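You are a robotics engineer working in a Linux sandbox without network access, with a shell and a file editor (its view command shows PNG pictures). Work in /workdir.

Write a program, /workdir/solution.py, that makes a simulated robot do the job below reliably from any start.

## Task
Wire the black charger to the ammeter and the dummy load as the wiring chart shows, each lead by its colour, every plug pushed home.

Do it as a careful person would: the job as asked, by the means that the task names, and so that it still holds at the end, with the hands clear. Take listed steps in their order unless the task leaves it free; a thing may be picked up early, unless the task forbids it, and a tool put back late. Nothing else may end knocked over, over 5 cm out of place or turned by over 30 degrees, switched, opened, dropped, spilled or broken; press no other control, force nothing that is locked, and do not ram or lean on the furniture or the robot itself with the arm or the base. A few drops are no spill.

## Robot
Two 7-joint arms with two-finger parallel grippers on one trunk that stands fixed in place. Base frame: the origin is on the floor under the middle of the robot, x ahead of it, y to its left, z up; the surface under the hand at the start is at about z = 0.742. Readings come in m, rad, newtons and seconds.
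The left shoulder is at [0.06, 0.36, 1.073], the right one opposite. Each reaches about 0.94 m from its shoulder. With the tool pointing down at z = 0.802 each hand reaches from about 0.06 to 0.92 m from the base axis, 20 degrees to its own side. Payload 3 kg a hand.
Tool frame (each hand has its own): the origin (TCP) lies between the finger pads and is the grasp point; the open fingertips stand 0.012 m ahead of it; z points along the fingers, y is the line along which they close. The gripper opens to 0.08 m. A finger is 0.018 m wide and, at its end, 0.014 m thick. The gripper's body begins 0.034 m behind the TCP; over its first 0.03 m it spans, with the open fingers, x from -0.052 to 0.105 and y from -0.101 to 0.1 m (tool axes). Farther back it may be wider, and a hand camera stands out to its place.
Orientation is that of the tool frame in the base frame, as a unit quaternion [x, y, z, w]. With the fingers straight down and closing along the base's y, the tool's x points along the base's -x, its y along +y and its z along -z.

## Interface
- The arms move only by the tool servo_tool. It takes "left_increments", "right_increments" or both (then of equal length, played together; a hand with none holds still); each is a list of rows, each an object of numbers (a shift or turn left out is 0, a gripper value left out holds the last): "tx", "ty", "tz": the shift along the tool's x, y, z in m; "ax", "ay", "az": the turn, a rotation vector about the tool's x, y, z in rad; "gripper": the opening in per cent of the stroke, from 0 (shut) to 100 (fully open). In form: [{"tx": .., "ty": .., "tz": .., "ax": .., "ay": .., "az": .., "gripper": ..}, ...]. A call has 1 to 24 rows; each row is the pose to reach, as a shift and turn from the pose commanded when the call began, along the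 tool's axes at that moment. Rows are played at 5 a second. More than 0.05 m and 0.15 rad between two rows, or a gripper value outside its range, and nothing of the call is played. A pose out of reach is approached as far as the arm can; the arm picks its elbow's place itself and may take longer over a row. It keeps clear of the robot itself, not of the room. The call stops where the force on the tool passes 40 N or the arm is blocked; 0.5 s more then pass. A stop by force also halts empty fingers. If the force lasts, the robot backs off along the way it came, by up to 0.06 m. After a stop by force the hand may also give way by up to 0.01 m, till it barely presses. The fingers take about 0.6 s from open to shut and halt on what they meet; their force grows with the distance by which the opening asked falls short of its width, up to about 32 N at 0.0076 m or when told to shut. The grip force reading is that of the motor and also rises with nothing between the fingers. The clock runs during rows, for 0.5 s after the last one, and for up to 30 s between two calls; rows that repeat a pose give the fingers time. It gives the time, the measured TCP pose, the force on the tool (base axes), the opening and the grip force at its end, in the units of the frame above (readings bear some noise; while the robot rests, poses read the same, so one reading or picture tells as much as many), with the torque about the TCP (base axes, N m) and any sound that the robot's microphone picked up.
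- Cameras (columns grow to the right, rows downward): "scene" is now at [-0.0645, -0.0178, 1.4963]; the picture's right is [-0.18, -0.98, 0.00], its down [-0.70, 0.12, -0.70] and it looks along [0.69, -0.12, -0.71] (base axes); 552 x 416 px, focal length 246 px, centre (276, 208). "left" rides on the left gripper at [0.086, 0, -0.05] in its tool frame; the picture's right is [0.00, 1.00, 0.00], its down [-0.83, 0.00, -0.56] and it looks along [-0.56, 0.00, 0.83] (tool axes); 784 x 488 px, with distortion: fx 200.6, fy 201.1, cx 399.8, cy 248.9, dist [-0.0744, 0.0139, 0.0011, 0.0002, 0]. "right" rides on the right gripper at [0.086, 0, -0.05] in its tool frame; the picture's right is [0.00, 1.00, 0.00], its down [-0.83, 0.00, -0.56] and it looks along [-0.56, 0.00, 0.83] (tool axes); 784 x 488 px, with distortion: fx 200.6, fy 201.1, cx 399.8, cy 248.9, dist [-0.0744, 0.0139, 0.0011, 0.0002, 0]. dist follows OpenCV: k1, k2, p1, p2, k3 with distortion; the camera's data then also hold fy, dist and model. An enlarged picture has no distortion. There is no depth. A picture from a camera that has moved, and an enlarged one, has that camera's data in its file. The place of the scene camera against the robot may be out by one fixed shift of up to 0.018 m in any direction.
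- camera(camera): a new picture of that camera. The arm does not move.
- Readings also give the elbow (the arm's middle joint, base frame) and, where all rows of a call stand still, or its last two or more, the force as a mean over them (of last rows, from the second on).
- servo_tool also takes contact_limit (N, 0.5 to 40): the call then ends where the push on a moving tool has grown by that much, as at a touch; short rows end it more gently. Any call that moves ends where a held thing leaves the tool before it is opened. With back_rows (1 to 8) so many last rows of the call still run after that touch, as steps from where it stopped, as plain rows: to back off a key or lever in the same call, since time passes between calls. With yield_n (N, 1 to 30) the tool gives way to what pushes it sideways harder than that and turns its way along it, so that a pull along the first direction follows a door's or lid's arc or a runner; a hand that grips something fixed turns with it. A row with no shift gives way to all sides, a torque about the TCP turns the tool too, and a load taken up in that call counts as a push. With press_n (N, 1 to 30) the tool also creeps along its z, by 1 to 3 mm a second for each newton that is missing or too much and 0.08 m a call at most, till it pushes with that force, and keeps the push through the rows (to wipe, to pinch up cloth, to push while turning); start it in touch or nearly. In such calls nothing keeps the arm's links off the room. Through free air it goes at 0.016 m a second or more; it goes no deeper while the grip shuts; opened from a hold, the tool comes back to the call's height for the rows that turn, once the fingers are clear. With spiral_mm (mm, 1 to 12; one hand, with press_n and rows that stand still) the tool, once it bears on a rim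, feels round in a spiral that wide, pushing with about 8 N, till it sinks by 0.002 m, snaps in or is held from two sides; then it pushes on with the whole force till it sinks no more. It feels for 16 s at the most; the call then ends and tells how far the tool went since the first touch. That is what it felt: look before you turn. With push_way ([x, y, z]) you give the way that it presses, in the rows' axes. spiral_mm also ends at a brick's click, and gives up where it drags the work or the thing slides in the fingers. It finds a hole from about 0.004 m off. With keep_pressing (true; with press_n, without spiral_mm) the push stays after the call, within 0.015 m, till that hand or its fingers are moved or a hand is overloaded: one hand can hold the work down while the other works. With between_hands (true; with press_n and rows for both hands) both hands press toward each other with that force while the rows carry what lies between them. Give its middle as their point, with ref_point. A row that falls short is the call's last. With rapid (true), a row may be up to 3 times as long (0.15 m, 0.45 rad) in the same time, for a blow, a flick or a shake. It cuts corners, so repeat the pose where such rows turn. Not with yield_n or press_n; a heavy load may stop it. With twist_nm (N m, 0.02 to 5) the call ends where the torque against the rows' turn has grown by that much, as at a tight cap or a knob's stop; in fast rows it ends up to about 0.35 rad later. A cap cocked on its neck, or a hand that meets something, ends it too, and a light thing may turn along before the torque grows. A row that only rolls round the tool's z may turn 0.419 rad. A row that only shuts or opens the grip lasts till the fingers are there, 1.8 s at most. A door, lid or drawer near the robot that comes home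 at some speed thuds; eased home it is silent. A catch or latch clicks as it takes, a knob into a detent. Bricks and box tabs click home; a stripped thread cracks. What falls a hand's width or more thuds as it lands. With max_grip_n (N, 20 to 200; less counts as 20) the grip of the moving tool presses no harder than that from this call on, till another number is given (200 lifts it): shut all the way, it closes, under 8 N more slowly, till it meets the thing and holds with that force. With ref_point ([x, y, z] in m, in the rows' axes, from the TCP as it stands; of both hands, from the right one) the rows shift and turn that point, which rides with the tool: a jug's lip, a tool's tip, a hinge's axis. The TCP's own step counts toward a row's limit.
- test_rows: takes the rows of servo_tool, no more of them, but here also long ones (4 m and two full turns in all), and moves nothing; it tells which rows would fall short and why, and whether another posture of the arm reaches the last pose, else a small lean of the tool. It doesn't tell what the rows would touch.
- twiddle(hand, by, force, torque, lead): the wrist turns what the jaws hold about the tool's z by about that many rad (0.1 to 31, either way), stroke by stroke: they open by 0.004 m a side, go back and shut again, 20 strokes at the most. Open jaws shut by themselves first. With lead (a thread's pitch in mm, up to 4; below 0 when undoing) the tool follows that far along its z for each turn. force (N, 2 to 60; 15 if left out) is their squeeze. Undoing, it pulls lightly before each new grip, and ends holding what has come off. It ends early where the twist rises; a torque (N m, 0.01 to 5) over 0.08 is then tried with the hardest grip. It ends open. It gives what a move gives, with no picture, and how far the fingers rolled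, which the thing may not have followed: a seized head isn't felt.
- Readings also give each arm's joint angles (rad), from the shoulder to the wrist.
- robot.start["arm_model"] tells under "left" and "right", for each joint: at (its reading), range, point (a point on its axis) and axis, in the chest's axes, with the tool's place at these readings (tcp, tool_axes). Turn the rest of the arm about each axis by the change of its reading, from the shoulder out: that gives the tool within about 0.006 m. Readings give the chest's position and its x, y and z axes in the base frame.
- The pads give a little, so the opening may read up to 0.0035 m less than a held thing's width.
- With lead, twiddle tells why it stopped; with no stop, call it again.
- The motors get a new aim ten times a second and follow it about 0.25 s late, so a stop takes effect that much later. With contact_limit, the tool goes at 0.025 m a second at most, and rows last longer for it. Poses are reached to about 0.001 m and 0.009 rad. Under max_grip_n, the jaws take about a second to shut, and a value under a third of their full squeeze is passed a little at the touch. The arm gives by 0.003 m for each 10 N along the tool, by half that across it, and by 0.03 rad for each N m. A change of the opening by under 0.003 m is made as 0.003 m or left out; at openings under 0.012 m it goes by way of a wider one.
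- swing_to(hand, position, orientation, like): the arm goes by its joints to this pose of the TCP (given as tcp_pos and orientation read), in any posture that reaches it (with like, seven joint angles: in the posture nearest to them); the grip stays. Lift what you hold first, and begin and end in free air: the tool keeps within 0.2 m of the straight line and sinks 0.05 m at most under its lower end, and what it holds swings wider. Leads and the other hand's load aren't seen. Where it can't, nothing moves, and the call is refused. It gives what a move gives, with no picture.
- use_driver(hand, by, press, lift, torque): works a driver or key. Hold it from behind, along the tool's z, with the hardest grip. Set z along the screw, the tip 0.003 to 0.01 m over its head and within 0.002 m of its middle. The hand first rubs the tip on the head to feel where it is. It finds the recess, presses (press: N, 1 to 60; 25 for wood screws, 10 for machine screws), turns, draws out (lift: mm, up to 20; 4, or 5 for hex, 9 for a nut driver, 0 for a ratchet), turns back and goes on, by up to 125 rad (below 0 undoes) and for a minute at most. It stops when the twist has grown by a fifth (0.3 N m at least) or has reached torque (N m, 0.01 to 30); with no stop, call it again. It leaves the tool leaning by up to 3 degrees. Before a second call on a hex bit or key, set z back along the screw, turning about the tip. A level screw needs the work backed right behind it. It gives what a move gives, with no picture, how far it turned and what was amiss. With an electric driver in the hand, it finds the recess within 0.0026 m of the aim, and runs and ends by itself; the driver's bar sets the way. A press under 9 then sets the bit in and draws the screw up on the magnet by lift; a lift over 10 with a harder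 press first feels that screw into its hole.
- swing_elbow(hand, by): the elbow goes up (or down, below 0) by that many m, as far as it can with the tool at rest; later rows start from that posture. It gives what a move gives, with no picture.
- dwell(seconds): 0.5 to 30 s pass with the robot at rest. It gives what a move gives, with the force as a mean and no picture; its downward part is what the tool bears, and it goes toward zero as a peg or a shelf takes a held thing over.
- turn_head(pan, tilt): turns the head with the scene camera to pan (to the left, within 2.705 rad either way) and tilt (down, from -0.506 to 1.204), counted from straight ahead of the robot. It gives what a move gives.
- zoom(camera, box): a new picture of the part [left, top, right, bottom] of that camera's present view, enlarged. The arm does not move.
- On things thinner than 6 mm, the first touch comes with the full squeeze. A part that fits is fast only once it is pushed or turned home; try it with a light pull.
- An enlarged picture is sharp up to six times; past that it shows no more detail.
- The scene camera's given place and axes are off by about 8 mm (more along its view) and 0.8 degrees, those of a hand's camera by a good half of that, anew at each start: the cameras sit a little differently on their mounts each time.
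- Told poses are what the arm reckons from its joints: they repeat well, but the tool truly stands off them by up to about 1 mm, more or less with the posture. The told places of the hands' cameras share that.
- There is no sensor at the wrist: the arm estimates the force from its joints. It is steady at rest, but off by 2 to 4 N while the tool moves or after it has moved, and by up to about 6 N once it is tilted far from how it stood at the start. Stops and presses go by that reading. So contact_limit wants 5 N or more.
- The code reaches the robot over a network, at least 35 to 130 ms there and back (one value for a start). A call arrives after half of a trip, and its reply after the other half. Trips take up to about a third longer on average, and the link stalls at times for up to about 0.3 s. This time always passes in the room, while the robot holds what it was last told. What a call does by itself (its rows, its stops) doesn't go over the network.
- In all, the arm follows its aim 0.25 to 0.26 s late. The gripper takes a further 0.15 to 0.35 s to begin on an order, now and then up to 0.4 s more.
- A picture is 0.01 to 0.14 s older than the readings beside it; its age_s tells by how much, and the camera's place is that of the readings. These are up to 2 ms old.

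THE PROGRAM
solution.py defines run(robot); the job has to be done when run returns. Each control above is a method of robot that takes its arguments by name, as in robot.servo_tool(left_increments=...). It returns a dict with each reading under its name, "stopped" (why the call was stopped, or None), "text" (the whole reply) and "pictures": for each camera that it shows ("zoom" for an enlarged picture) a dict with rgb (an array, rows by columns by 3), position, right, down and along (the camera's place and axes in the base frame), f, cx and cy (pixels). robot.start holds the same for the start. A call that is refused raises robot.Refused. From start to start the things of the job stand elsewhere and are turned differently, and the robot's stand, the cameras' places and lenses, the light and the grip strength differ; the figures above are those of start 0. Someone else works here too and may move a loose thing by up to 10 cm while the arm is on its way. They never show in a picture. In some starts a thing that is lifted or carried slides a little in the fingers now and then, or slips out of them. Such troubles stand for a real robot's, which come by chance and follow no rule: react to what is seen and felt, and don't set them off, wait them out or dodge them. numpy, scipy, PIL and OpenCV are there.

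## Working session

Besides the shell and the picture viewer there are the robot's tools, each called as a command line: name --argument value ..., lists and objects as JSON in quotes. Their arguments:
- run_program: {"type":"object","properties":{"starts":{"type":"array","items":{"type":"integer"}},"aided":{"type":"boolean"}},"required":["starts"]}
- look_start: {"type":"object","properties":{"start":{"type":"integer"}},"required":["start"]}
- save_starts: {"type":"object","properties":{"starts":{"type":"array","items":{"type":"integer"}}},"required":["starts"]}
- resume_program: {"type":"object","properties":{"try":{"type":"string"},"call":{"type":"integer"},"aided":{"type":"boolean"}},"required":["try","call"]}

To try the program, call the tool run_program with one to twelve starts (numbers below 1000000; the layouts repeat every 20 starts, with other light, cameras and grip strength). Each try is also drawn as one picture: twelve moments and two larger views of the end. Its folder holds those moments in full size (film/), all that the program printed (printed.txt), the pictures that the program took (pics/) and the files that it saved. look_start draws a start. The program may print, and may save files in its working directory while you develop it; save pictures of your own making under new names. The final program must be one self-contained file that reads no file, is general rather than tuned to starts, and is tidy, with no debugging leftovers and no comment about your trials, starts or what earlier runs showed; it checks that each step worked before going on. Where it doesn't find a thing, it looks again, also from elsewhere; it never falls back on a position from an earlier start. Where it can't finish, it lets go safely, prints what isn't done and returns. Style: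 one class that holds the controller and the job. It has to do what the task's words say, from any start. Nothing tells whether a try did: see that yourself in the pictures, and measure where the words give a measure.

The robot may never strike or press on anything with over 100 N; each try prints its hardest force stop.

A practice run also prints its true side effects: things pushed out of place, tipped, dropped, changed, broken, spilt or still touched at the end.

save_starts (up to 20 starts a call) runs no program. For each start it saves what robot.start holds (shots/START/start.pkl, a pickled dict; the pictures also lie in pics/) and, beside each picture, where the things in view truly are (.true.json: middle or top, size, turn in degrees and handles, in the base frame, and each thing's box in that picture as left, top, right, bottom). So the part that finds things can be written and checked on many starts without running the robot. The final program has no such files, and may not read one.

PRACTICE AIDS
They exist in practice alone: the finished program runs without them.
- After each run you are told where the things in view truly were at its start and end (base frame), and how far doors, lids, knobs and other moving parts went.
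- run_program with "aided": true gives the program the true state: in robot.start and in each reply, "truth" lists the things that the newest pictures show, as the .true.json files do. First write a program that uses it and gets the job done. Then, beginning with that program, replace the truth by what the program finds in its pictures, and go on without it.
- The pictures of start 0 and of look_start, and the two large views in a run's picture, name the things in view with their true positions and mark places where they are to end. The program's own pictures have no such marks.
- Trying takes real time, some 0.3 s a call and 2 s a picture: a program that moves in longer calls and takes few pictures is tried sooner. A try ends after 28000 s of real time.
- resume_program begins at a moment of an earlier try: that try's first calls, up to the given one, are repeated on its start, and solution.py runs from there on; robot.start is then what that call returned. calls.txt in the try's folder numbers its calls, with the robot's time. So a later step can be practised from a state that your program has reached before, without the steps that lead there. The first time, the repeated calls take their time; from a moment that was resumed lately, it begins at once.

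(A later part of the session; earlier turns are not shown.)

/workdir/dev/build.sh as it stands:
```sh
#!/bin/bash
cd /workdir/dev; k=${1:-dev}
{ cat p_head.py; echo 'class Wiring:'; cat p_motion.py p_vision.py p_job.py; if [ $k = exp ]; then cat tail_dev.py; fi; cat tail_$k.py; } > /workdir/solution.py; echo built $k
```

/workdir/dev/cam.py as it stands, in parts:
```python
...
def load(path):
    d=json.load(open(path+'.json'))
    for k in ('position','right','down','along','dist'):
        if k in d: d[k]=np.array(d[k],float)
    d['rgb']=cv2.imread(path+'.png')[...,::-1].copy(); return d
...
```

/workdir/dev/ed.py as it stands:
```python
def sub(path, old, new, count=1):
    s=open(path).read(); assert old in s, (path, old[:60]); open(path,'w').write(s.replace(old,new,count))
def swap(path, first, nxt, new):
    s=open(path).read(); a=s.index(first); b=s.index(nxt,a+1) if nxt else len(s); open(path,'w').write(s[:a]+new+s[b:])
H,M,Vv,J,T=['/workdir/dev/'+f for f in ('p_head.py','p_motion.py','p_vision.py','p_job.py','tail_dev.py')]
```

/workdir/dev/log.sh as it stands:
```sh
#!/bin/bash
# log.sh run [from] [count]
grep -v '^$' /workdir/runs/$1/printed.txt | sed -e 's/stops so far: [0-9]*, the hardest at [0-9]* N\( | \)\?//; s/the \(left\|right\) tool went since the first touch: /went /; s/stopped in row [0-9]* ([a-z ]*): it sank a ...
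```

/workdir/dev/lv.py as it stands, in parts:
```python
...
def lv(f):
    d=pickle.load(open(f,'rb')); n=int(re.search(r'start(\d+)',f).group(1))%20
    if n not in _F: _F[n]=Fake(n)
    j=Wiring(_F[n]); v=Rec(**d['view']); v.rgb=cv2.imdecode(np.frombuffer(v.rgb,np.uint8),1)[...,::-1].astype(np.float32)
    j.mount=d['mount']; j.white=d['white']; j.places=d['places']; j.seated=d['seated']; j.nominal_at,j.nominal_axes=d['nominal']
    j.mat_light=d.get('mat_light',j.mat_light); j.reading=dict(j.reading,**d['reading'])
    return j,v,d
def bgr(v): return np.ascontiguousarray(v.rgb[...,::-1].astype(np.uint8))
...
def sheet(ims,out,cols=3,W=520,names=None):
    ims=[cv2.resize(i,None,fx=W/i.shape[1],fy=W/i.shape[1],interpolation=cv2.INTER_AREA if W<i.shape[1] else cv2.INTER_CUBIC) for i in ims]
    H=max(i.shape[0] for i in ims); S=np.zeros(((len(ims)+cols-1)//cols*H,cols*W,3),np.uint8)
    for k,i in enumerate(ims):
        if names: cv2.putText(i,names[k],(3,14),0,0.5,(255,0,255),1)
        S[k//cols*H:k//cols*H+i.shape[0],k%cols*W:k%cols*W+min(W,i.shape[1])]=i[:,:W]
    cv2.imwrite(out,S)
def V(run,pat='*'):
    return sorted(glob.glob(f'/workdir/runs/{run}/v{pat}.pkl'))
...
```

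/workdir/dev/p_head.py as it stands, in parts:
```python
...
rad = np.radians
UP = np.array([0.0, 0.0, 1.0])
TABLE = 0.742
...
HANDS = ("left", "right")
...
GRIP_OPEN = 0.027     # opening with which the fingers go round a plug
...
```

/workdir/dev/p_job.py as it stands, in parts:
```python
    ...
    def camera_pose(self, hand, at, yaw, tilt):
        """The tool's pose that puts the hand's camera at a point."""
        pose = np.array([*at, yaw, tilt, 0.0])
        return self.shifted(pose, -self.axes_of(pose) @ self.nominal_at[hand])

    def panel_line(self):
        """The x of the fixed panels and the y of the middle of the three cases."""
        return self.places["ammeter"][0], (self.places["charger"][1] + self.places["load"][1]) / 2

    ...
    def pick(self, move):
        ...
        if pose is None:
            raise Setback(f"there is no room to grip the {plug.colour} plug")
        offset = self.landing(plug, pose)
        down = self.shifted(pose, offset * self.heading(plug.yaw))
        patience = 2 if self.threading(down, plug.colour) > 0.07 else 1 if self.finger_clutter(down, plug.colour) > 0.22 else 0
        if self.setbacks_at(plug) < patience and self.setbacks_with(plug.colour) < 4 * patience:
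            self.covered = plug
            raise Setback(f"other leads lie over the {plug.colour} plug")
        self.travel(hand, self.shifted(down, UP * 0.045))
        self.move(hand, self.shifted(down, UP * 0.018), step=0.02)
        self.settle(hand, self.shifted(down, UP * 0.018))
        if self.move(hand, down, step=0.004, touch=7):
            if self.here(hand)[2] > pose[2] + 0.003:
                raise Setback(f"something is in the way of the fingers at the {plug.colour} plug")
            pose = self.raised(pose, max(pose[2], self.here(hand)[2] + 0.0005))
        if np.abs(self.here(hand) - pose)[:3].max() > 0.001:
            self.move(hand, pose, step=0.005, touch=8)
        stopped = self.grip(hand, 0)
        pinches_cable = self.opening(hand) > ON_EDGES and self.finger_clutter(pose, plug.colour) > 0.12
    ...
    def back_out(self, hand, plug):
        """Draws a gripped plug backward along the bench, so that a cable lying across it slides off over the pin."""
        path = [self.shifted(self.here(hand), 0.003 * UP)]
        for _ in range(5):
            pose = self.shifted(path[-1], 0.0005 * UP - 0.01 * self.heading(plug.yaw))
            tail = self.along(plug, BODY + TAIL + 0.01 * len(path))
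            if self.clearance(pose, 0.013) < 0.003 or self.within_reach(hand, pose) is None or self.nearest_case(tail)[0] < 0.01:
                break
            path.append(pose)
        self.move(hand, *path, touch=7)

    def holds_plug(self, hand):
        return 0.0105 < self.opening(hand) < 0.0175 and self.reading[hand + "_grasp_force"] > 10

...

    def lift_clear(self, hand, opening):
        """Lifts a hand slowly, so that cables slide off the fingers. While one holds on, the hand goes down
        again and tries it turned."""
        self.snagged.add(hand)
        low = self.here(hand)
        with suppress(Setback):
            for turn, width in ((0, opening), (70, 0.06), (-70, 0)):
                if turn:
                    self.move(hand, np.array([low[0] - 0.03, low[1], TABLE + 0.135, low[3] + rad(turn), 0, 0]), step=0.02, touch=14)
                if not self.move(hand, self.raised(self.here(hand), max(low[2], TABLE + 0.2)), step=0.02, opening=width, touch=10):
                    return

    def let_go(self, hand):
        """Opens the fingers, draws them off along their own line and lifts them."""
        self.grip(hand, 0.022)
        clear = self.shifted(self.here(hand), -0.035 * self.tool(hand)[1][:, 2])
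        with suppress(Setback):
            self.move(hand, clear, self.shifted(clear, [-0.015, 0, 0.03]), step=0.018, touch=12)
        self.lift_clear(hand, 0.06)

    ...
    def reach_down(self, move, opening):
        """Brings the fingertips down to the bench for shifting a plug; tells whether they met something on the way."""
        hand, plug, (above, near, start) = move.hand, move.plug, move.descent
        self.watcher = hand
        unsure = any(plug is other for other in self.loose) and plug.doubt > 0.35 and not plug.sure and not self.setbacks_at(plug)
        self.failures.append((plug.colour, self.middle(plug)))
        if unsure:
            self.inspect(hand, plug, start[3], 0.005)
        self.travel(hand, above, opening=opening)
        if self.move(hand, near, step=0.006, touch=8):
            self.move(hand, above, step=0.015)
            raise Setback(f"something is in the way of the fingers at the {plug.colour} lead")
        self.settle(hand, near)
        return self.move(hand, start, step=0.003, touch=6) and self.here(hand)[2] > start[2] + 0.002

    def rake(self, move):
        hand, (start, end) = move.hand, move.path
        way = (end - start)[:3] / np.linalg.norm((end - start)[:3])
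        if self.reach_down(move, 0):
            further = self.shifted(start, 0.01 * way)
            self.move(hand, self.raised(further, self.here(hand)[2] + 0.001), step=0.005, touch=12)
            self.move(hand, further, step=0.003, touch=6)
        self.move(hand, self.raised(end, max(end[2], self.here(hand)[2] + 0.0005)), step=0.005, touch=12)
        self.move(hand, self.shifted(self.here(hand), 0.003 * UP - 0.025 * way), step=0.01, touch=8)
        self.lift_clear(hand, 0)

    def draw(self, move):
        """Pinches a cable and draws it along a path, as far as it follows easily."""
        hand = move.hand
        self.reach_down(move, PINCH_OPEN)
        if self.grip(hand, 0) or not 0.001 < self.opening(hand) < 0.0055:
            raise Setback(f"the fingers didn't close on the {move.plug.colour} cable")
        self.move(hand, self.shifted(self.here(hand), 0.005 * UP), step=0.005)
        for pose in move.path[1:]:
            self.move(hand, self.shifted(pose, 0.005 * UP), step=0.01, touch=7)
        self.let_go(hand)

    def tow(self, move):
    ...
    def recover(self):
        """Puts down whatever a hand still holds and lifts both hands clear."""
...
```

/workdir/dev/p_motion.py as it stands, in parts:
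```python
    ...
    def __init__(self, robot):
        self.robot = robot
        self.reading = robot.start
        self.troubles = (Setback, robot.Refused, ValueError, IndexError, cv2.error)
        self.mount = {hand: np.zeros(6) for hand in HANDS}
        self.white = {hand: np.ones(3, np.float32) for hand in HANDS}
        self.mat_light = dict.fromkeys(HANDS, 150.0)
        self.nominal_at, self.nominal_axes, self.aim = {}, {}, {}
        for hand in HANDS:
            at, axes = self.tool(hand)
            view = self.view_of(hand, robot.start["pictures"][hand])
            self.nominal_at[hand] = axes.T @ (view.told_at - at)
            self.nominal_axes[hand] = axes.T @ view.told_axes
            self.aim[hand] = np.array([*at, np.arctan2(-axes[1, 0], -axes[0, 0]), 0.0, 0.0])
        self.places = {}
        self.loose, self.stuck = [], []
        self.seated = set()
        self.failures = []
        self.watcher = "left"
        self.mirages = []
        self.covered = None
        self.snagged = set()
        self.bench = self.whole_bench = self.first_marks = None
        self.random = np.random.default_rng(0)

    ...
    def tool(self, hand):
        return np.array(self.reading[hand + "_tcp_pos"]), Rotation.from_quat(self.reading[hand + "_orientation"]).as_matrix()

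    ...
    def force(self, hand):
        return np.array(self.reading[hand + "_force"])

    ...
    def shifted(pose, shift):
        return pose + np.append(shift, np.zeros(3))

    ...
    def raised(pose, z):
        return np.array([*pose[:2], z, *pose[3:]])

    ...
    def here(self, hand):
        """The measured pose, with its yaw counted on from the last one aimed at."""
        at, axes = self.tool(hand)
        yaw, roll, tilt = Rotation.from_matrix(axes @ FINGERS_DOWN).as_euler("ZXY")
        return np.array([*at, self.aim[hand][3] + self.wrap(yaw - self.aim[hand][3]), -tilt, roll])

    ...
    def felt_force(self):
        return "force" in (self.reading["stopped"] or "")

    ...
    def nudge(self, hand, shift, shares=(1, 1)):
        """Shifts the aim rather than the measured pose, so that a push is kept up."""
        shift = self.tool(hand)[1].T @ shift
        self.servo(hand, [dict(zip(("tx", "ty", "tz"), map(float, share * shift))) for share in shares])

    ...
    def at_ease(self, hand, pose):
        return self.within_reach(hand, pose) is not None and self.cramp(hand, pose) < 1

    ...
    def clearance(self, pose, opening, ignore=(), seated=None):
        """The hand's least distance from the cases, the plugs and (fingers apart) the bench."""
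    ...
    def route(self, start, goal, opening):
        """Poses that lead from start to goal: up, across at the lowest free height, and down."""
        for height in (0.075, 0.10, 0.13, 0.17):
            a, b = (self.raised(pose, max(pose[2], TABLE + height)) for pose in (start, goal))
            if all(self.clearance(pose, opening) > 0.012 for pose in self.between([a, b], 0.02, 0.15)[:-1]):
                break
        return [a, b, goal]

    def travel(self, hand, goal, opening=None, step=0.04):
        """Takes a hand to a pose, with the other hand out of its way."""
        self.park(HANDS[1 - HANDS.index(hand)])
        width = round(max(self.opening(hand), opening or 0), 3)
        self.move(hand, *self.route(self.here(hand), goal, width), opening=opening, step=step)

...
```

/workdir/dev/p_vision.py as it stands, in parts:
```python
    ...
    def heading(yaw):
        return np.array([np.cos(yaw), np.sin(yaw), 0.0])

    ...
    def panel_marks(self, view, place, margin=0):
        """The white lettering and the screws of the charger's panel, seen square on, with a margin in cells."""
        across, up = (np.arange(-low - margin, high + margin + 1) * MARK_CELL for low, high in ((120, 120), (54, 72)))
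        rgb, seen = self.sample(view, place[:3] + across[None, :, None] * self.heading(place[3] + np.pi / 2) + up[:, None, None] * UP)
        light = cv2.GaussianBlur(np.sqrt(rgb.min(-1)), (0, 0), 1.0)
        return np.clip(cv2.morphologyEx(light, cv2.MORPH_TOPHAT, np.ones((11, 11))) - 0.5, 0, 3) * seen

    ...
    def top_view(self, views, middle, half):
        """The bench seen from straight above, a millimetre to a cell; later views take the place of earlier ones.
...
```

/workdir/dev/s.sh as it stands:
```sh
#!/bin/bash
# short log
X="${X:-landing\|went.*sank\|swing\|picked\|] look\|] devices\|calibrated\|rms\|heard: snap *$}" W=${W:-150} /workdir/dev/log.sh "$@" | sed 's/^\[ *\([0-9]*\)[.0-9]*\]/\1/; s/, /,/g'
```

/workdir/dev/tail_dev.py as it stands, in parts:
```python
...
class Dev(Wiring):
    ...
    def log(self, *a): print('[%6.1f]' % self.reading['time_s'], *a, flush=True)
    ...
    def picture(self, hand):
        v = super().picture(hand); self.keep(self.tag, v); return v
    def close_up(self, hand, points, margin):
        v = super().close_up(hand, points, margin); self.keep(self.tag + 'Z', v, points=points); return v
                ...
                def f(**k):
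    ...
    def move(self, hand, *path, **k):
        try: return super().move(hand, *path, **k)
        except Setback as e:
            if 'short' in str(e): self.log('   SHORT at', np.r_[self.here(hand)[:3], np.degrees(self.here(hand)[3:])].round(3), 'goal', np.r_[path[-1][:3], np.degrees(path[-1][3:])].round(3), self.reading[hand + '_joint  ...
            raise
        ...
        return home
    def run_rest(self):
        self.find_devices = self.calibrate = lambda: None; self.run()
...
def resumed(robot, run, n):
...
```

View /workdir/runs/042_start57/film.png

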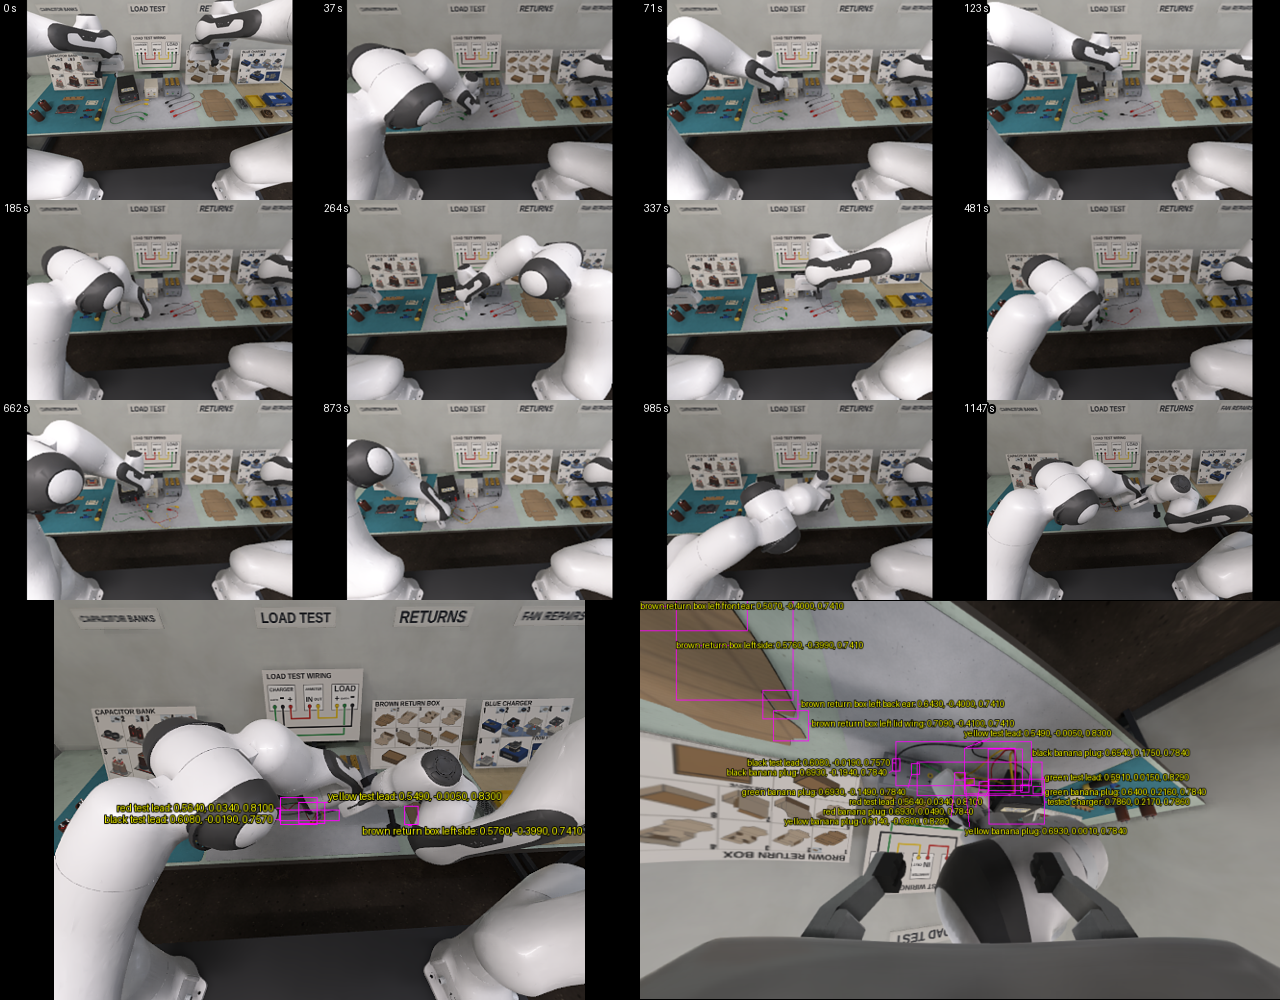

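```bash
cd /workdir/dev; cat > tail_exp.py <<'E'

def peek(j, at=(0.40, -0.27, 0.16), yaw=55, tilt=30):
    p = j.camera_pose('right', (at[0], at[1], TABLE + at[2]), rad(yaw), rad(tilt))
    with suppress(Setback):
        if np.abs(j.here('right') - p).max() > 0.02: j.move('right', j.raised(p, 1.0), p)
    j.tag = 'peek'; j.close_up('right', j.here('left')[:3] + [0, 0.03, 0.03], 0.1)
    j.log('left at', j.here('left')[:3], np.degrees(j.here('left')[3:]), j.force('left'))

@guarded
def run(robot):
    j = resumed(robot, '041_start57', 144)
    peek(j)
    peek(j, (0.33, -0.17, 0.12), 45, 15)
    j.picture('left')
E
./build.sh exp
```

```text
built exp
```

resume_program --try "041_start57" --call 517 --aided true

```text
start 57: the program ran to its end; ended at 1150 s after 7 calls; force stops 0; side effects: wr yellow lead a is still touched; wr red lead is still touched; wr yellow lead is still touched; wr green lead is still touched; picture: runs/043_start57/film.png
truly, at the start (base frame, m): red test lead middle [0.583, -0.265, 0.744]; red banana plug middle [0.501, -0.139, 0.748], turned -73.0 degrees; red banana plug middle [0.543, -0.121, 0.748], turned -83.0 degrees; black test lead middle [0.682, -0.237, 0.744]; black banana plug middle [0.599, -0.118, 0.748], turned -55.0 degrees; black banana plug middle [0.637, -0.092, 0.748], turned -64.0 degrees; yellow test lead middle [0.623, 0.203, 0.744]; yellow banana plug middle [0.631, 0.064, 0.748], turned -96.0 degrees; yellow banana plug middle [0.676, 0.059, 0.748], turned -93.0 degrees; green test lead middle [0.513, 0.216, 0.744]; green banana plug middle [0.488, 0.093, 0.748], turned -127.0 degrees; green banana plug middle [0.526, 0.067, 0.748], turned -120.0 degrees; nut spinner middle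 [0.6, 0.412, 0.757], turned 0.0 degrees; tested charger middle [0.786, 0.228, 0.786], turned -77.0 degrees; brown return box left side middle [0.576, -0.399, 0.741], turned to 0.0 degrees (shut 90.0, open 0.0); brown return box left front ear middle [0.507, -0.4, 0.741], turned to -0.0 degrees (shut 90.0, open 0.0)
truly, at the end (base frame, m): red test lead middle [0.564, 0.034, 0.81]; red banana plug middle [0.666, 0.133, 0.784], turned -70.0 degrees; red banana plug middle [0.693, 0.049, 0.784], turned -92.0 degrees; black test lead middle [0.608, -0.019, 0.757]; black banana plug middle [0.693, -0.194, 0.784], turned -126.0 degrees; black banana plug middle [0.654, 0.175, 0.784], turned 131.0 degrees; yellow test lead middle [0.549, -0.006, 0.83]; yellow banana plug middle [0.614, -0.08, 0.828], turned 20.0 degrees; yellow banana plug middle [0.693, 0.001, 0.784], turned 119.0 degrees; green test lead middle [0.591, 0.015, 0.829]; green banana plug middle [0.693, -0.149, 0.784], turned 137.0 degrees; brown return box left front ear middle [0.507, -0.4, 0.741], turned to -0.0 degrees (shut 90.0, open 0.0); brown return box left side middle [0.576, -0.399, 0.741], turned to 0.0 degrees (shut 90.0, open 0.0); brown return box left back ear middle [0.643, -0.4, 0.741], turned to 0.0 degrees (shut 90.0, open 0.0); tested charger middle [0.786, 0.217, 0.786], turned -72.0 degrees; brown return box left lid wing middle [0.709, -0.41, 0.741], turned to 0.0 degrees (shut 90.0, open 0.0)
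truly, parts that move: brown return box left side turns from 90 (shut) to 0 (open) degrees: 0 at the start, 0 to 0 on the way, 0 at the end; brown return box left front ear turns from 90 (shut) to 0 (open) degrees: -0 at the start, -0 to -0 on the way, -0 at the end; brown return box inner wall turns from 90 (shut) to 0 (open) degrees: 0 at the start, 0 to 0 on the way, 0 at the end; brown return box wall top turns from 90 (shut) to 0 (open) degrees: -0 at the start, -0 to -0 on the way, -0 at the end; brown return box front wall turns from 90 (shut) to 0 (open) degrees: -0 at the start, -0 to -0 on the way, -0 at the end; brown return box left back ear turns from 90 (shut) to 0 (open) degrees: 0 at the start, 0 to 0 on the way, 0 at the end; brown return box right front ear turns from 90 (shut) to 0 (open) degrees: -0 at the start, -0 to -0 on the way, -0 at the end; brown return box left lid wing turns from 90 (shut) to 0 (open) degrees: 0 at the start, 0 to 0 on the way, 0 at the end





















































































































































































































































































































































































































































































































































































































































































































































































































































































































































































































































































































































































































































































































































































































































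










































































































































































































































































































































































































































































































































































































































































































































































































































































































































































































































































































































end
```

```bash
cd /workdir; grep -v '^$' runs/043_start57/printed.txt | cut -c1-200 | head; cd dev; python3 lv.py 043_start57 2 780 1 2 3
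```

```text
[1148.1] left at [ 0.6057 -0.0723  0.8408] [-40.7644  28.1217  -0.9304] [ 0.2 -0.2 -2.4]
[1149.4]    SHORT at [ 0.446 -0.171  0.921 52.869 26.742  0.009] goal [ 0.398 -0.102  0.835 45.    15.     0.   ] [1.503, -0.293, -1.176, 2.869, -0.07, 0.0, -0.564] ['run', 'run', 'peek']
[1149.4] left at [ 0.6059 -0.0724  0.8407] [-40.7644  28.1217  -0.9304] [ 0.3  0.4 -1.6]
end
```

View /workdir/pics/s.png

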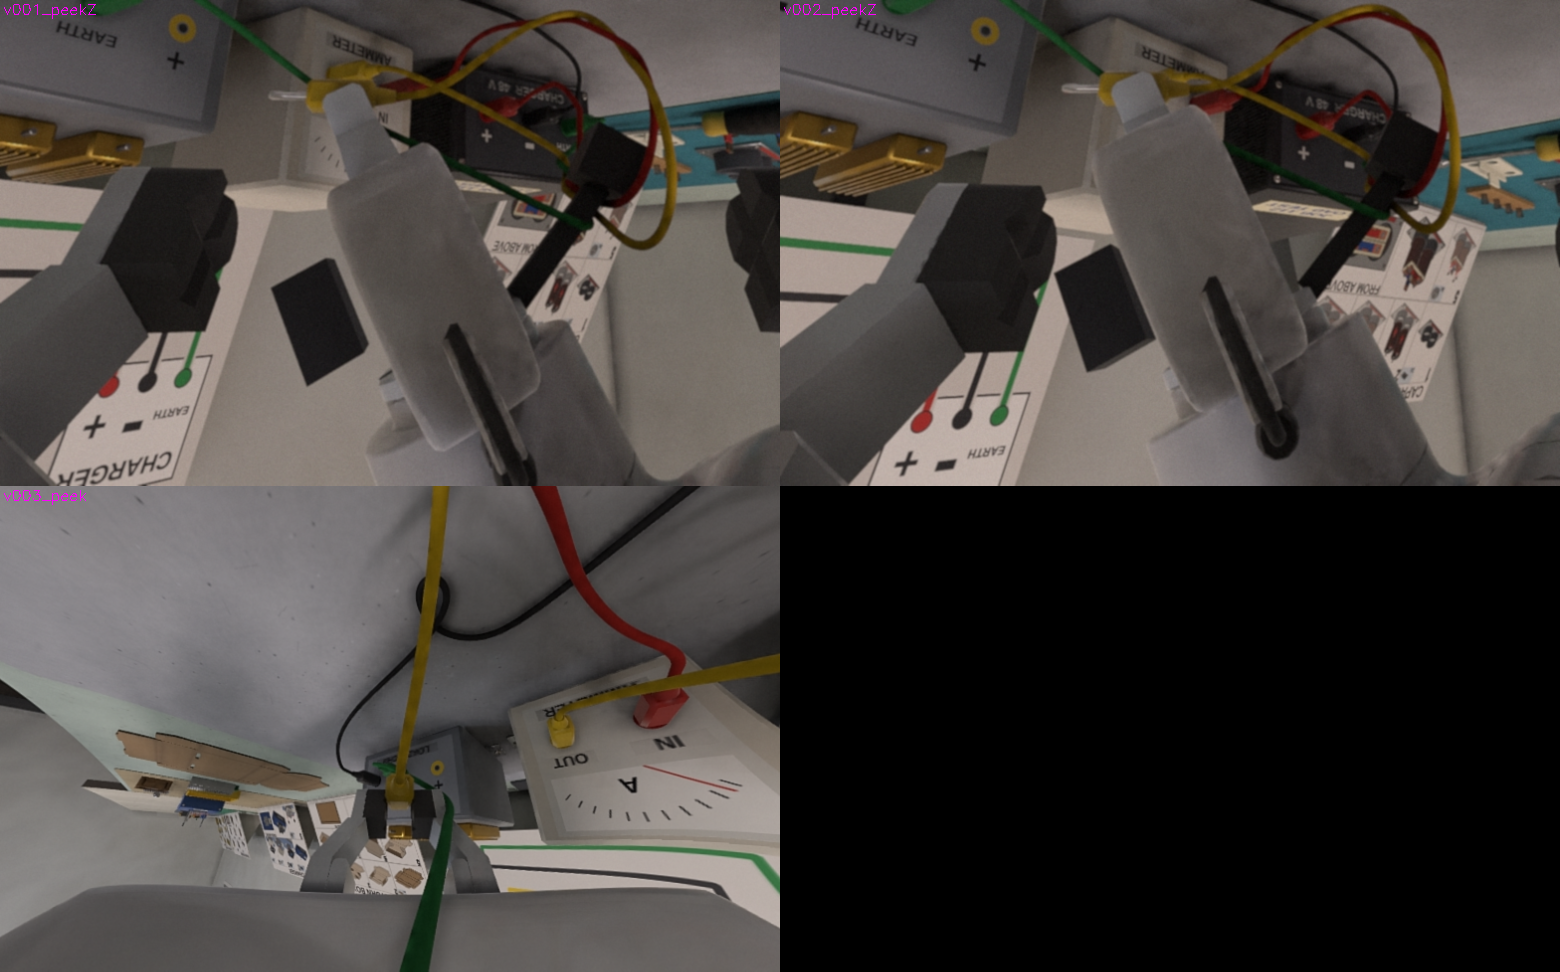

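```bash
cd /workdir; for r in 035_start9 036_start33 036_start34 037_start37 038_start32; do echo == $r; grep -v '^$' runs/$r/printed.txt | grep -v 'landing\|went.*sank\|swing\|picked\|] look\|heard: snap *\(|\|@\)\| hold ' | grep -B2 -A4 'cable is caught\|@lift_clear' | sed 's/stopped in row \([0-9]*\) (\(left\|right\) hand): the force on the tool changed by as much as was asked/TOUCH \1/' | cut -c1-165; done
```

```text
== 035_start9
[ 483.4] MOVE wire green left charger c4.18 [[0.549, 0.109, -46.0, 27.0, 0.0], [0.67, 0.348, 9.0, 27.0, 0.0]] v68 stuck  2s
[ 500.9]    * TOUCH 10 @carry
Trying again: a cable is caught
[ 510.5]    * TOUCH 21 @recover
[ 520.2]    * TOUCH 4 @lift_clear
[ 539.5] MOVE wire green left charger c1.85 [[0.587, 0.253, -6.0, 27.0, 0.0], [0.67, 0.348, 9.0, 27.0, 0.0]] v73 stuck  2s
[ 573.8]   INSERT True [ 0.8 -0.7 -0.6] 9/-1@-4.1 8/1@0.8 1/0@0.8
[ 591.3] MOVE wire black right load c1.44 [[0.554, 0.008, 70.0, 27.0, 0.0], [0.682, -0.094, 0.0, 27.0, 0.0]] v80 stuck  6s
[ 627.3]   INSERT True [ 0.3  0.1 -0.8] 13/3@-6.2 16/3@-5.2 23/2@-3.8 16/1@0.5 3/-2@0.3 0/-3@0.3
== 036_start33
[ 700.2]    * TOUCH 1 @back_out
[ 701.1]    * TOUCH 7 @carry
Trying again: a cable is caught
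[ 711.5]    * TOUCH 5 @recover
[ 728.2] MOVE relay red left  c0.29 [[0.535, 0.082, 76.0, -20.0, 0.0], [0.505, 0.165, 22.0, -20.0, 0.0]] v78 stuck  3s
[ 770.1] MOVE wire red left charger c2.60 [[0.506, 0.151, 63.0, 27.0, 0.0], [0.695, 0.147, 9.0, 27.0, -30.0]] v83 stuck  3s
[ 810.2]   INSERT True [0.5 0.4 0.3] 9/-2@-4.3 7/1@0.5 3/1@0.5
== 036_start34
[ 382.9] MOVE wire green left charger c3.94 [[0.482, -0.016, -100.0, 27.0, 0.0], [0.592, 0.158, 14.0, 27.0, 0.0]] v50 stuck  5s
[ 401.6]    * TOUCH 14 @carry
Trying again: a cable is caught
[ 407.4]    * TOUCH 1 @recover
[ 415.9]    * TOUCH 2 @let_go
[ 417.6]    * TOUCH 1 @lift_clear
[ 418.8]    * TOUCH 5 @lift_clear
[ 421.1]    * TOUCH 3 @lift_clear
[ 427.8]    * TOUCH 1 @lift_clear
[ 429.0]   LOW after lift [0.4842 0.0946 0.8766] [ 17.4 -10.   -9.3]
[ 439.6]   CHARGER moved [-5.8  4.6] -1.4
[ 439.6] MOVE draw green left  c1.03 [[0.453, 0.138, -72.0, 8.0, 0.0], [0.369, 0.201, -72.0, 8.0, 0.0]] v55 stuck g 5s
[ 453.8]   WIDTH 0.002 44.1 [0.4521 0.1379 0.756 ]
== 037_start37
[ 896.2]    * TOUCH 9 @draw
[ 901.1]    * TOUCH 3 @let_go
[ 903.8]    * heard: pop | TOUCH 4 @lift_clear
[ 906.9]    * TOUCH 5 @lift_clear
[ 908.4]    * TOUCH 2 @lift_clear
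[ 914.2]    * TOUCH 2 @lift_clear
[ 915.9]   LOW after lift [0.4963 0.1823 0.8975] [  7.1 -13.4  -5.2]
[ 926.2] MOVE rake green left  c1.37 [[0.59, 0.143, 13.0, 12.0, 0.0], [0.508, 0.079, 13.0, 12.0, 0.0]] v110 stuck yg 3s
[ 965.2] MOVE draw yellow left  c1.10 [[0.567, 0.156, 20.0, 8.0, 0.0], [0.459, 0.237, 20.0, 8.0, 0.0]] v114 stuck y 4s
[ 987.3]   WIDTH 0.0025 27.2 [0.5669 0.1561 0.7548]
== 038_start32
[ 490.0] MOVE wire black right load c2.44 [[0.531, 0.105, 105.0, 27.0, 0.0], [0.683, -0.095, 0.0, 27.0, 0.0]] v59 stuck  2s
[ 511.6]    * TOUCH 13 @carry
Trying again: a cable is caught
[ 518.7]    * TOUCH 1 @recover
[ 520.5]    * TOUCH 21 @recover
[ 550.2] MOVE wire green left charger c2.17 [[0.511, 0.189, -87.0, 27.0, 0.0], [0.688, 0.308, 21.0, 27.0, 0.0]] v64 stuck  6s
[ 587.1]   INSERT True [-1.3  0.   0.9] 10/-3@-5.1 8/-1@-1.3 2/2@-1.3
```

```bash
cd /workdir/dev; cat > tail_exp.py <<'E'

def peek(j, what, at=(0.40, -0.36, 0.17), yaw=62, tilt=30):
    p = j.camera_pose('right', (at[0], at[1], TABLE + at[2]), rad(yaw), rad(tilt))
    with suppress(Setback):
        if np.abs(j.here('right') - p).max() > 0.02: j.move('right', j.raised(p, 1.0), p)
    a, R = j.tool('left')
    j.tag = 'peek'; j.close_up('right', a + R @ [0.05, 0, -0.03], 0.11)
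    j.log(what, 'left at', j.here('left')[:3], np.degrees(j.here('left')[3:]).round(), j.force('left'), j.reading['left_moment'])

@guarded
def run(robot):
    j = resumed(robot, '041_start57', 144); h = 'left'
    peek(j, 'start')
    f0 = j.force(h); j.nudge(h, 0.006 * UP, (0.5, 1, 1, 1)); j.log('pull', j.force(h) - f0, j.reading['left_moment']); j.nudge(h, -0.006 * UP)
    grip = np.array([0.56, -0.076, TABLE + 0.022, rad(-102), rad(27), 0]); ahead = j.heading(grip[3])
    out = j.shifted(grip, -0.05 * ahead + 0.003 * UP)
    j.log(j.move(h, j.raised(out, TABLE + 0.075), out, step=0.015, touch=10)); peek(j, 'down')
    j.log(j.move(h, j.shifted(grip, 0.035 * ahead), step=0.01, touch=10)); peek(j, 'forward')
    j.grip(h, 0.025)
    j.log(j.move(h, j.raised(j.here(h), TABLE + 0.09), step=0.015, touch=7)); peek(j, 'up')
    j.log(j.move(h, j.raised(j.here(h), TABLE + 0.2), step=0.015, touch=7)); peek(j, 'high')
E
./build.sh exp
```

```text
built exp
```

resume_program --try "041_start57" --call 517

```text
start 57: the program ran to its end; ended at 1170 s after 15 calls; force stops 0; side effects: none; picture: runs/044_start57/film.png
truly, at the start (base frame, m): red test lead middle [0.583, -0.265, 0.744]; red banana plug middle [0.501, -0.139, 0.748], turned -73.0 degrees; red banana plug middle [0.543, -0.121, 0.748], turned -83.0 degrees; black test lead middle [0.682, -0.237, 0.744]; black banana plug middle [0.599, -0.118, 0.748], turned -55.0 degrees; black banana plug middle [0.637, -0.092, 0.748], turned -64.0 degrees; yellow test lead middle [0.623, 0.203, 0.744]; yellow banana plug middle [0.631, 0.064, 0.748], turned -96.0 degrees; yellow banana plug middle [0.676, 0.059, 0.748], turned -93.0 degrees; green test lead middle [0.513, 0.216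, 0.744]; green banana plug middle [0.488, 0.093, 0.748], turned -127.0 degrees; green banana plug middle [0.526, 0.067, 0.748], turned -120.0 degrees; nut spinner middle [0.6, 0.412, 0.757], turned 0.0 degrees; tested charger middle [0.786, 0.228, 0.786], turned -77.0 degrees; brown return box left side middle [0.576, -0.399, 0.741], turned to 0.0 degrees (shut 90.0, open 0.0); brown return box left front ear middle [0.507, -0.4, 0.741], turned to -0.0 degrees (shut 90.0, open 0.0)
truly, at the end (base frame, m): red test lead middle [0.558, 0.058, 0.773]; red banana plug middle [0.666, 0.133, 0.784], turned -75.0 degrees; red banana plug middle [0.693, 0.049, 0.784], turned -92.0 degrees; black test lead middle [0.608, -0.02, 0.756]; black banana plug middle [0.693, -0.194, 0.784], turned -126.0 degrees; black banana plug middle [0.654, 0.175, 0.784], turned 132.0 degrees; yellow test lead middle [0.548, 0.02, 0.77]; yellow banana plug middle [0.543, -0.114, 0.748], turned -12.0 degrees; yellow banana plug middle [0.693, 0.001, 0.784], turned 98.0 degrees; green test lead middle [0.577, 0.019, 0.788]; green banana plug middle [0.693, -0.15, 0.784], turned 94.0 degrees; green banana plug middle [0.64, 0.217, 0.784], turned -73.0 degrees; brown return box left front ear middle [0.507, -0.4, 0.741], turned to -0.0 degrees (shut 90.0, open 0.0); brown return box left side middle [0.576, -0.399, 0.741], turned to 0.0 degrees (shut 90.0, open 0.0); brown return box inner wall middle [0.463, -0.5, 0.741], turned to 0.0 degrees (shut 90.0, open 0.0); brown return box wall top middle [0.485, -0.5, 0.741], turned to -0.0 degrees (shut 90.0, open 0.0)
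truly, parts that move: brown return box left side turns from 90 (shut) to 0 (open) degrees: 0 at the start, 0 to 0 on the way, 0 at the end; brown return box left front ear turns from 90 (shut) to 0 (open) degrees: -0 at the start, -0 to -0 on the way, -0 at the end; brown return box inner wall turns from 90 (shut) to 0 (open) degrees: 0 at the start, 0 to 0 on the way, 0 at the end; brown return box wall top turns from 90 (shut) to 0 (open) degrees: -0 at the start, -0 to -0 on the way, -0 at the end; brown return box front wall turns from 90 (shut) to 0 (open) degrees: -0 at the start, -0 to -0 on the way, -0 at the end; brown return box left back ear turns from 90 (shut) to 0 (open) degrees: 0 at the start, 0 to 0 on the way, 0 at the end; brown return box right front ear turns from 90 (shut) to 0 (open) degrees: -0 at the start, -0 to -0 on the way, -0 at the end















































































































































































































































































































































































































































































































































































































































































































































































































































































































































































































































































































































































































































































































































































































































































































































































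
















































































































































































































































































































































































































































































































































































































































































































































































































































































































































































































end
```

```bash
cd /workdir; grep -v '^$' runs/044_start57/printed.txt | cut -c1-200 | head -30; cd dev; cat > pk.py <<'E'
import sys
from lv import *
fs=V(sys.argv[1],'*peek*'); sheet([np.ascontiguousarray(np.clip((bgr(lv(f)[1])[::-1,::-1]/255.)**0.7*255,0,255).astype(np.uint8)) for f in fs],'/workdir/pics/s.png',3,520,[f.split('/')[-1][:4] for f in fs])
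E
python3 pk.py 044_start57
```

```text
[1148.3] start left at [ 0.6056 -0.0726  0.8408] [-41.  28.  -1.] [ 0.9 -0.3 -2.2] [0.2, -0.23, -0.42]
[1149.7] pull [ 1.5  0.3 -0.7] [0.23, -0.17, -0.47]
[1155.9] False
[1155.9] down left at [ 0.5693 -0.0276  0.7668] [-101.   27.   -0.] [-0.4 -2.4  1.8] [0.49, 0.02, 0.19]
[1160.1] False
[1160.1] forward left at [ 0.5517 -0.11    0.7648] [-102.   27.   -0.] [-0.8 -0.2 -0.1] [0.29, 0.06, 0.05]
[1165.0] False
[1165.0] up left at [ 0.552  -0.11    0.8313] [-102.   27.   -0.] [-0.5 -0.4 -1.8] [0.27, -0.01, -0.14]
[1170.2] False
[1170.2] high left at [ 0.5516 -0.1095  0.9426] [-102.   27.   -0.] [-2.4 -2.5 -0.1] [0.53, -0.15, -0.03]
end
```

View /workdir/pics/s.png

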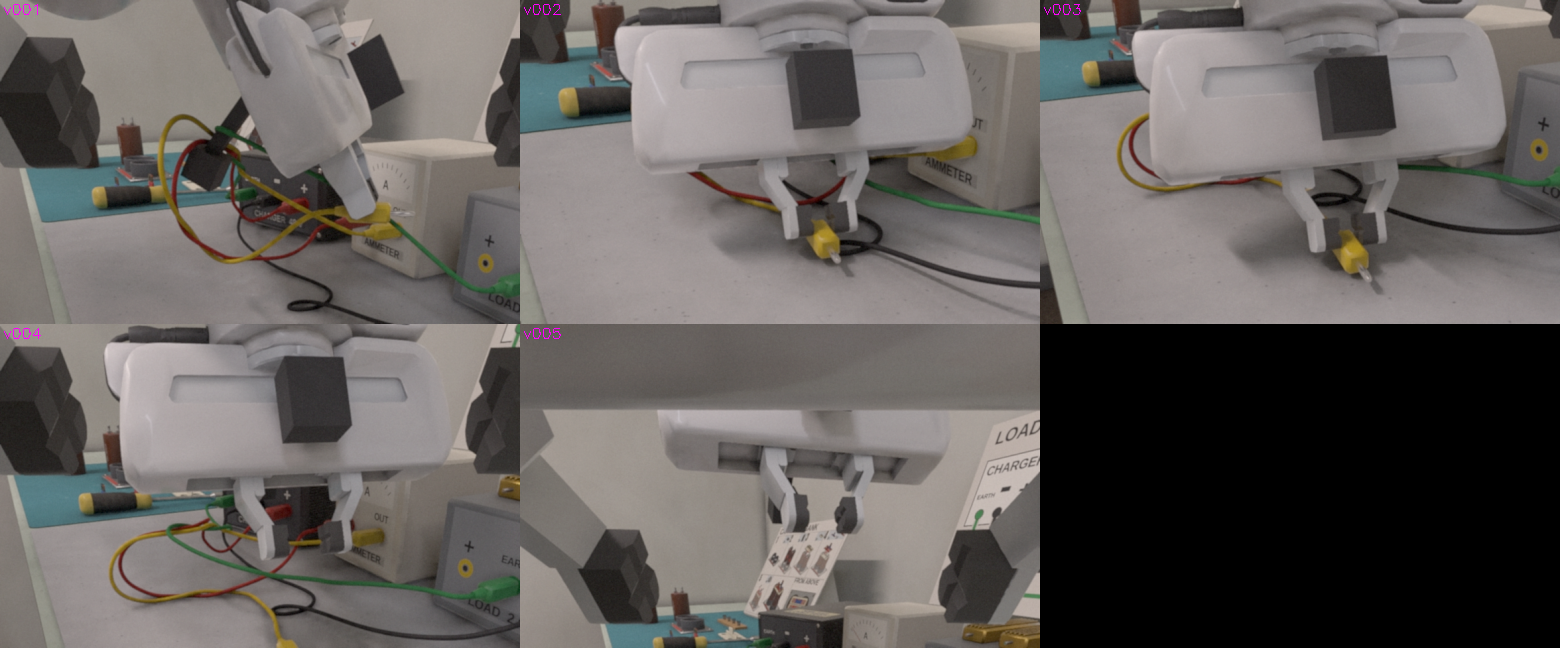

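```bash
cd /workdir/dev; python3 - <<'E'
from ed import *
swap(J,'    def lift_clear(self','    def let_go(self','''    def ways_out(self, hand):
        """Paths that may free a hand from a cable round a finger or the camera's stalk: back along its track
        on the bench, on or aside from where it came down, and higher up with the fingers turned."""
        track = [self.shifted(pose, 0.003 * UP) for pose in self.track[hand][::-1] or [self.here(hand)]]
        first = track[-1]
        steps = [self.shifted(first, 0.04 * self.heading(first[3]))] + [first + [0, 0, 0, turn, 0, 0] for turn in rad([45, -45])]
        return ([track] + [[first, step] for step in steps if self.at_ease(hand, step) and self.clearance(step, GRIP_OPEN) > 0.003]
                + [[np.array([first[0] - 0.03, first[1], TABLE + 0.135, first[3] + turn, 0, 0])] for turn in rad([70, -70])])

    def lift_clear(self, hand, opening):
        """Lifts a hand slowly, so that cables slide off it. While one holds on, it tries the ways out."""
        def lifts(width):
            now = self.here(hand)
            return not self.move(hand, self.raised(now, max(now[2], TABLE + 0.2)), step=0.02, opening=width, touch=9)

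        self.snagged.add(hand)
        with suppress(Setback):
            if self.felt_force() or not lifts(opening):
                for way in self.ways_out(hand):
                    lead_in = self.route(self.raised(self.here(hand), TABLE), way[0], GRIP_OPEN)
                    self.move(hand, *lead_in, *way[1:], step=0.015, opening=GRIP_OPEN, touch=12)
                    if lifts(0.06):
                        return

''')
sub(J,'''        self.travel(hand, self.shifted(down, UP * 0.045))
''','''        self.travel(hand, self.shifted(down, UP * 0.045))
        self.track[hand] = [down, pose]
''')
sub(J,'''        self.move(hand, *path, touch=7)

''','''        self.move(hand, *path, touch=7)
        self.track[hand].append(self.here(hand))

''')
sub(J,'''        self.travel(hand, above, opening=opening)
''','''        self.travel(hand, above, opening=opening)
        self.track[hand] = [start]
''')
sub(J,'''        self.move(hand, self.shifted(self.here(hand), 0.003 * UP - 0.025 * way), step=0.01, touch=8)
''','''        self.move(hand, self.shifted(self.here(hand), 0.003 * UP - 0.025 * way), step=0.01, touch=8)
        self.track[hand].append(self.here(hand))
''')
sub(J,'''            self.move(hand, self.shifted(pose, 0.005 * UP), step=0.01, touch=7)
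''','''            self.move(hand, self.shifted(pose, 0.005 * UP), step=0.01, touch=7)
            self.track[hand].append(self.here(hand))
''')
sub(M,'''        self.snagged = set()
''','''        self.snagged = set()
        self.track = {hand: [] for hand in HANDS}
''')
sub(T,'''    def run_rest(self):''','''    def ways_out(self, hand):
        w = super().ways_out(hand); self.log('  WAYS OUT', len(w)); return w
    def run_rest(self):''')
open('tail_exp.py','w').write('''
@guarded
def run(robot):
    j = resumed(robot, '041_start57', 144); h = 'left'
    d = pickle.load(open('/workdir/runs/041_start57/v143_ov.pkl', 'rb'))
    def view(n):
        import glob
        d = pickle.load(open(glob.glob('/workdir/runs/041_start57/v%03d_*' % n)[0], 'rb')); v = Rec(**d['view']); v.rgb = cv2.imdecode(np.frombuffer(v.rgb, np.uint8), 1)[..., ::-1].astype(np.float32); return v
    x, y = j.panel_line()
    j.bench = j.whole_bench = j.top_view([view(143), view(141), view(142)], (x - 0.1, y), (0.26, 0.5))
    j.first_marks = j.panel_marks(view(140), j.places['charger'])
    grip = np.array([0.56, -0.076, TABLE + 0.0193, rad(-102), rad(27), 0]); ahead = j.heading(grip[3])
    j.track[h] = [j.shifted(grip, 0.035 * ahead), grip, j.shifted(grip, -0.05 * ahead + 0.005 * UP)]
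    j.snagged.add(h); j.failures.append(('yellow', grip[:3]))
    j.recover(); j.log('recovered', j.here(h)); j.run_rest()
''')
E
./build.sh exp
```

```text
built exp
```

resume_program --try "041_start57" --call 517 --aided true

```text
start 57: the program ran to its end; ended at 1285 s after 45 calls; force stops 1, the hardest at 40 N; side effects: none; picture: runs/045_start57/film.png
truly, at the start (base frame, m): red test lead middle [0.583, -0.265, 0.744]; red banana plug middle [0.501, -0.139, 0.748], turned -73.0 degrees; red banana plug middle [0.543, -0.121, 0.748], turned -83.0 degrees; black test lead middle [0.682, -0.237, 0.744]; black banana plug middle [0.599, -0.118, 0.748], turned -55.0 degrees; black banana plug middle [0.637, -0.092, 0.748], turned -64.0 degrees; yellow test lead middle [0.623, 0.203, 0.744]; yellow banana plug middle [0.631, 0.064, 0.748], turned -96.0 degrees; yellow banana plug middle [0.676, 0.059, 0.748], turned -93.0 degrees; green test lead middle [0.513, 0.216, 0.744]; green banana plug middle [0.488, 0.093, 0.748], turned -127.0 degrees; green banana plug middle [0.526, 0.067, 0.748], turned -120.0 degrees; nut spinner middle [0.6, 0.412, 0.757], turned 0.0 degrees; tested charger middle [0.786, 0.228, 0.786], turned -77.0 degrees; brown return box left side middle [0.576, -0.399, 0.741], turned to 0.0 degrees (shut 90.0, open 0.0); brown return box left front ear middle [0.507, -0.4, 0.741], turned to -0.0 degrees (shut 90.0, open 0.0)
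truly, at the end (base frame, m): red test lead middle [0.571, 0.006, 0.759]; red banana plug middle [0.678, 0.101, 0.784], turned -65.0 degrees; red banana plug middle [0.693, 0.049, 0.784], turned -93.0 degrees; black test lead middle [0.609, -0.039, 0.755]; black banana plug middle [0.693, -0.194, 0.784], turned -128.0 degrees; black banana plug middle [0.66, 0.142, 0.784], turned 147.0 degrees; yellow test lead middle [0.578, -0.041, 0.767]; yellow banana plug middle [0.693, -0.106, 0.784], turned 90.0 degrees; yellow banana plug middle [0.693, 0.001, 0.784], turned 89.0 degrees; green test lead middle [0.572, -0.008, 0.774]; green banana plug middle [0.692, -0.15, 0.784], turned 99.0 degrees; green banana plug middle [0.639, 0.18, 0.784], turned -64.0 degrees; brown return box inner wall middle [0.463, -0.5, 0.741], turned to 0.0 degrees (shut 90.0, open 0.0); brown return box wall top middle [0.485, -0.5, 0.741], turned to -0.0 degrees (shut 90.0, open 0.0); brown return box front wall middle [0.508, -0.5, 0.741], turned to -0.0 degrees (shut 90.0, open 0.0); blue bus bar middle [0.53, 0.505, 0.755], turned 93.0 degrees
truly, parts that move: brown return box left side turns from 90 (shut) to 0 (open) degrees: 0 at the start, 0 to 0 on the way, 0 at the end; brown return box left front ear turns from 90 (shut) to 0 (open) degrees: -0 at the start, -0 to -0 on the way, -0 at the end; brown return box inner wall turns from 90 (shut) to 0 (open) degrees: 0 at the start, 0 to 0 on the way, 0 at the end; brown return box wall top turns from 90 (shut) to 0 (open) degrees: -0 at the start, -0 to -0 on the way, -0 at the end; brown return box front wall turns from 90 (shut) to 0 (open) degrees: -0 at the start, -0 to -0 on the way, -0 at the end; brown return box left back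 ear turns from 90 (shut) to 0 (open) degrees: 0 at the start, 0 to 0 on the way, 0 at the end; brown return box right front ear turns from 90 (shut) to 0 (open) degrees: -0 at the start, -0 to -0 on the way, -0 at the end; brown return box left lid wing turns from 90 (shut) to 0 (open) degrees: 0 at the start, 0 to 0 on the way, 0 at the end







































































































































































































































































































































































































































































































































































































































































































































































































































































































































































































































































































































































































































































































































































































































































































































































































































































































































































































































































































































































































































































































































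
























































































































































































































































































































































































































































end
```

```bash
cd /workdir; X='went.*sank' W=200 dev/s.sh 045_start57
```

```text
1144 * TOUCH row 3 @recover
1153 * TOUCH row 4 @let_go
1156 WAYS OUT 6
1156 * stopped in row 20 (left hand): the force on the tool passed its limit at 40 N 
1172 recovered [ 0.5557 -0.0818 0.942 -1.7597 0.4671 0.0013]
1179 CHARGER moved [ 3.5 -31.6] 8.0
1179 look 0 y(0.584,-0.121,-63|0.14 e0)
1179 MOVE wire yellow left load c2.25 [[0.574,-0.101,-64,27,0],[0.683,-0.106,0,27,0]] v4 stuck 1s
1195 landing -0.005 clutter 0.16 thr 0.00
1210 picked err [-0.7 -0.9] hold [ 21.5723 -13. 26.9996] w 0.0122 grip 30.5
1217 hold [ 21.6 -13. 27. ] > unclear err [0.1 0.1 1.6] w 0.0122
1227 * heard: snap @push_home
1229 INSERT True [ 0.8 0.5 -0.3] 11/-3@-3.3 9/-1@0.8 -0/2@0.8
1233 * TOUCH row 3 @lifts
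1236 WAYS OUT 5
1248 * TOUCH row 6 @lifts
1276 CHARGER moved [ 2.6 -17. ] 4.3
1276 look 0
1285 END seated 8
end
```

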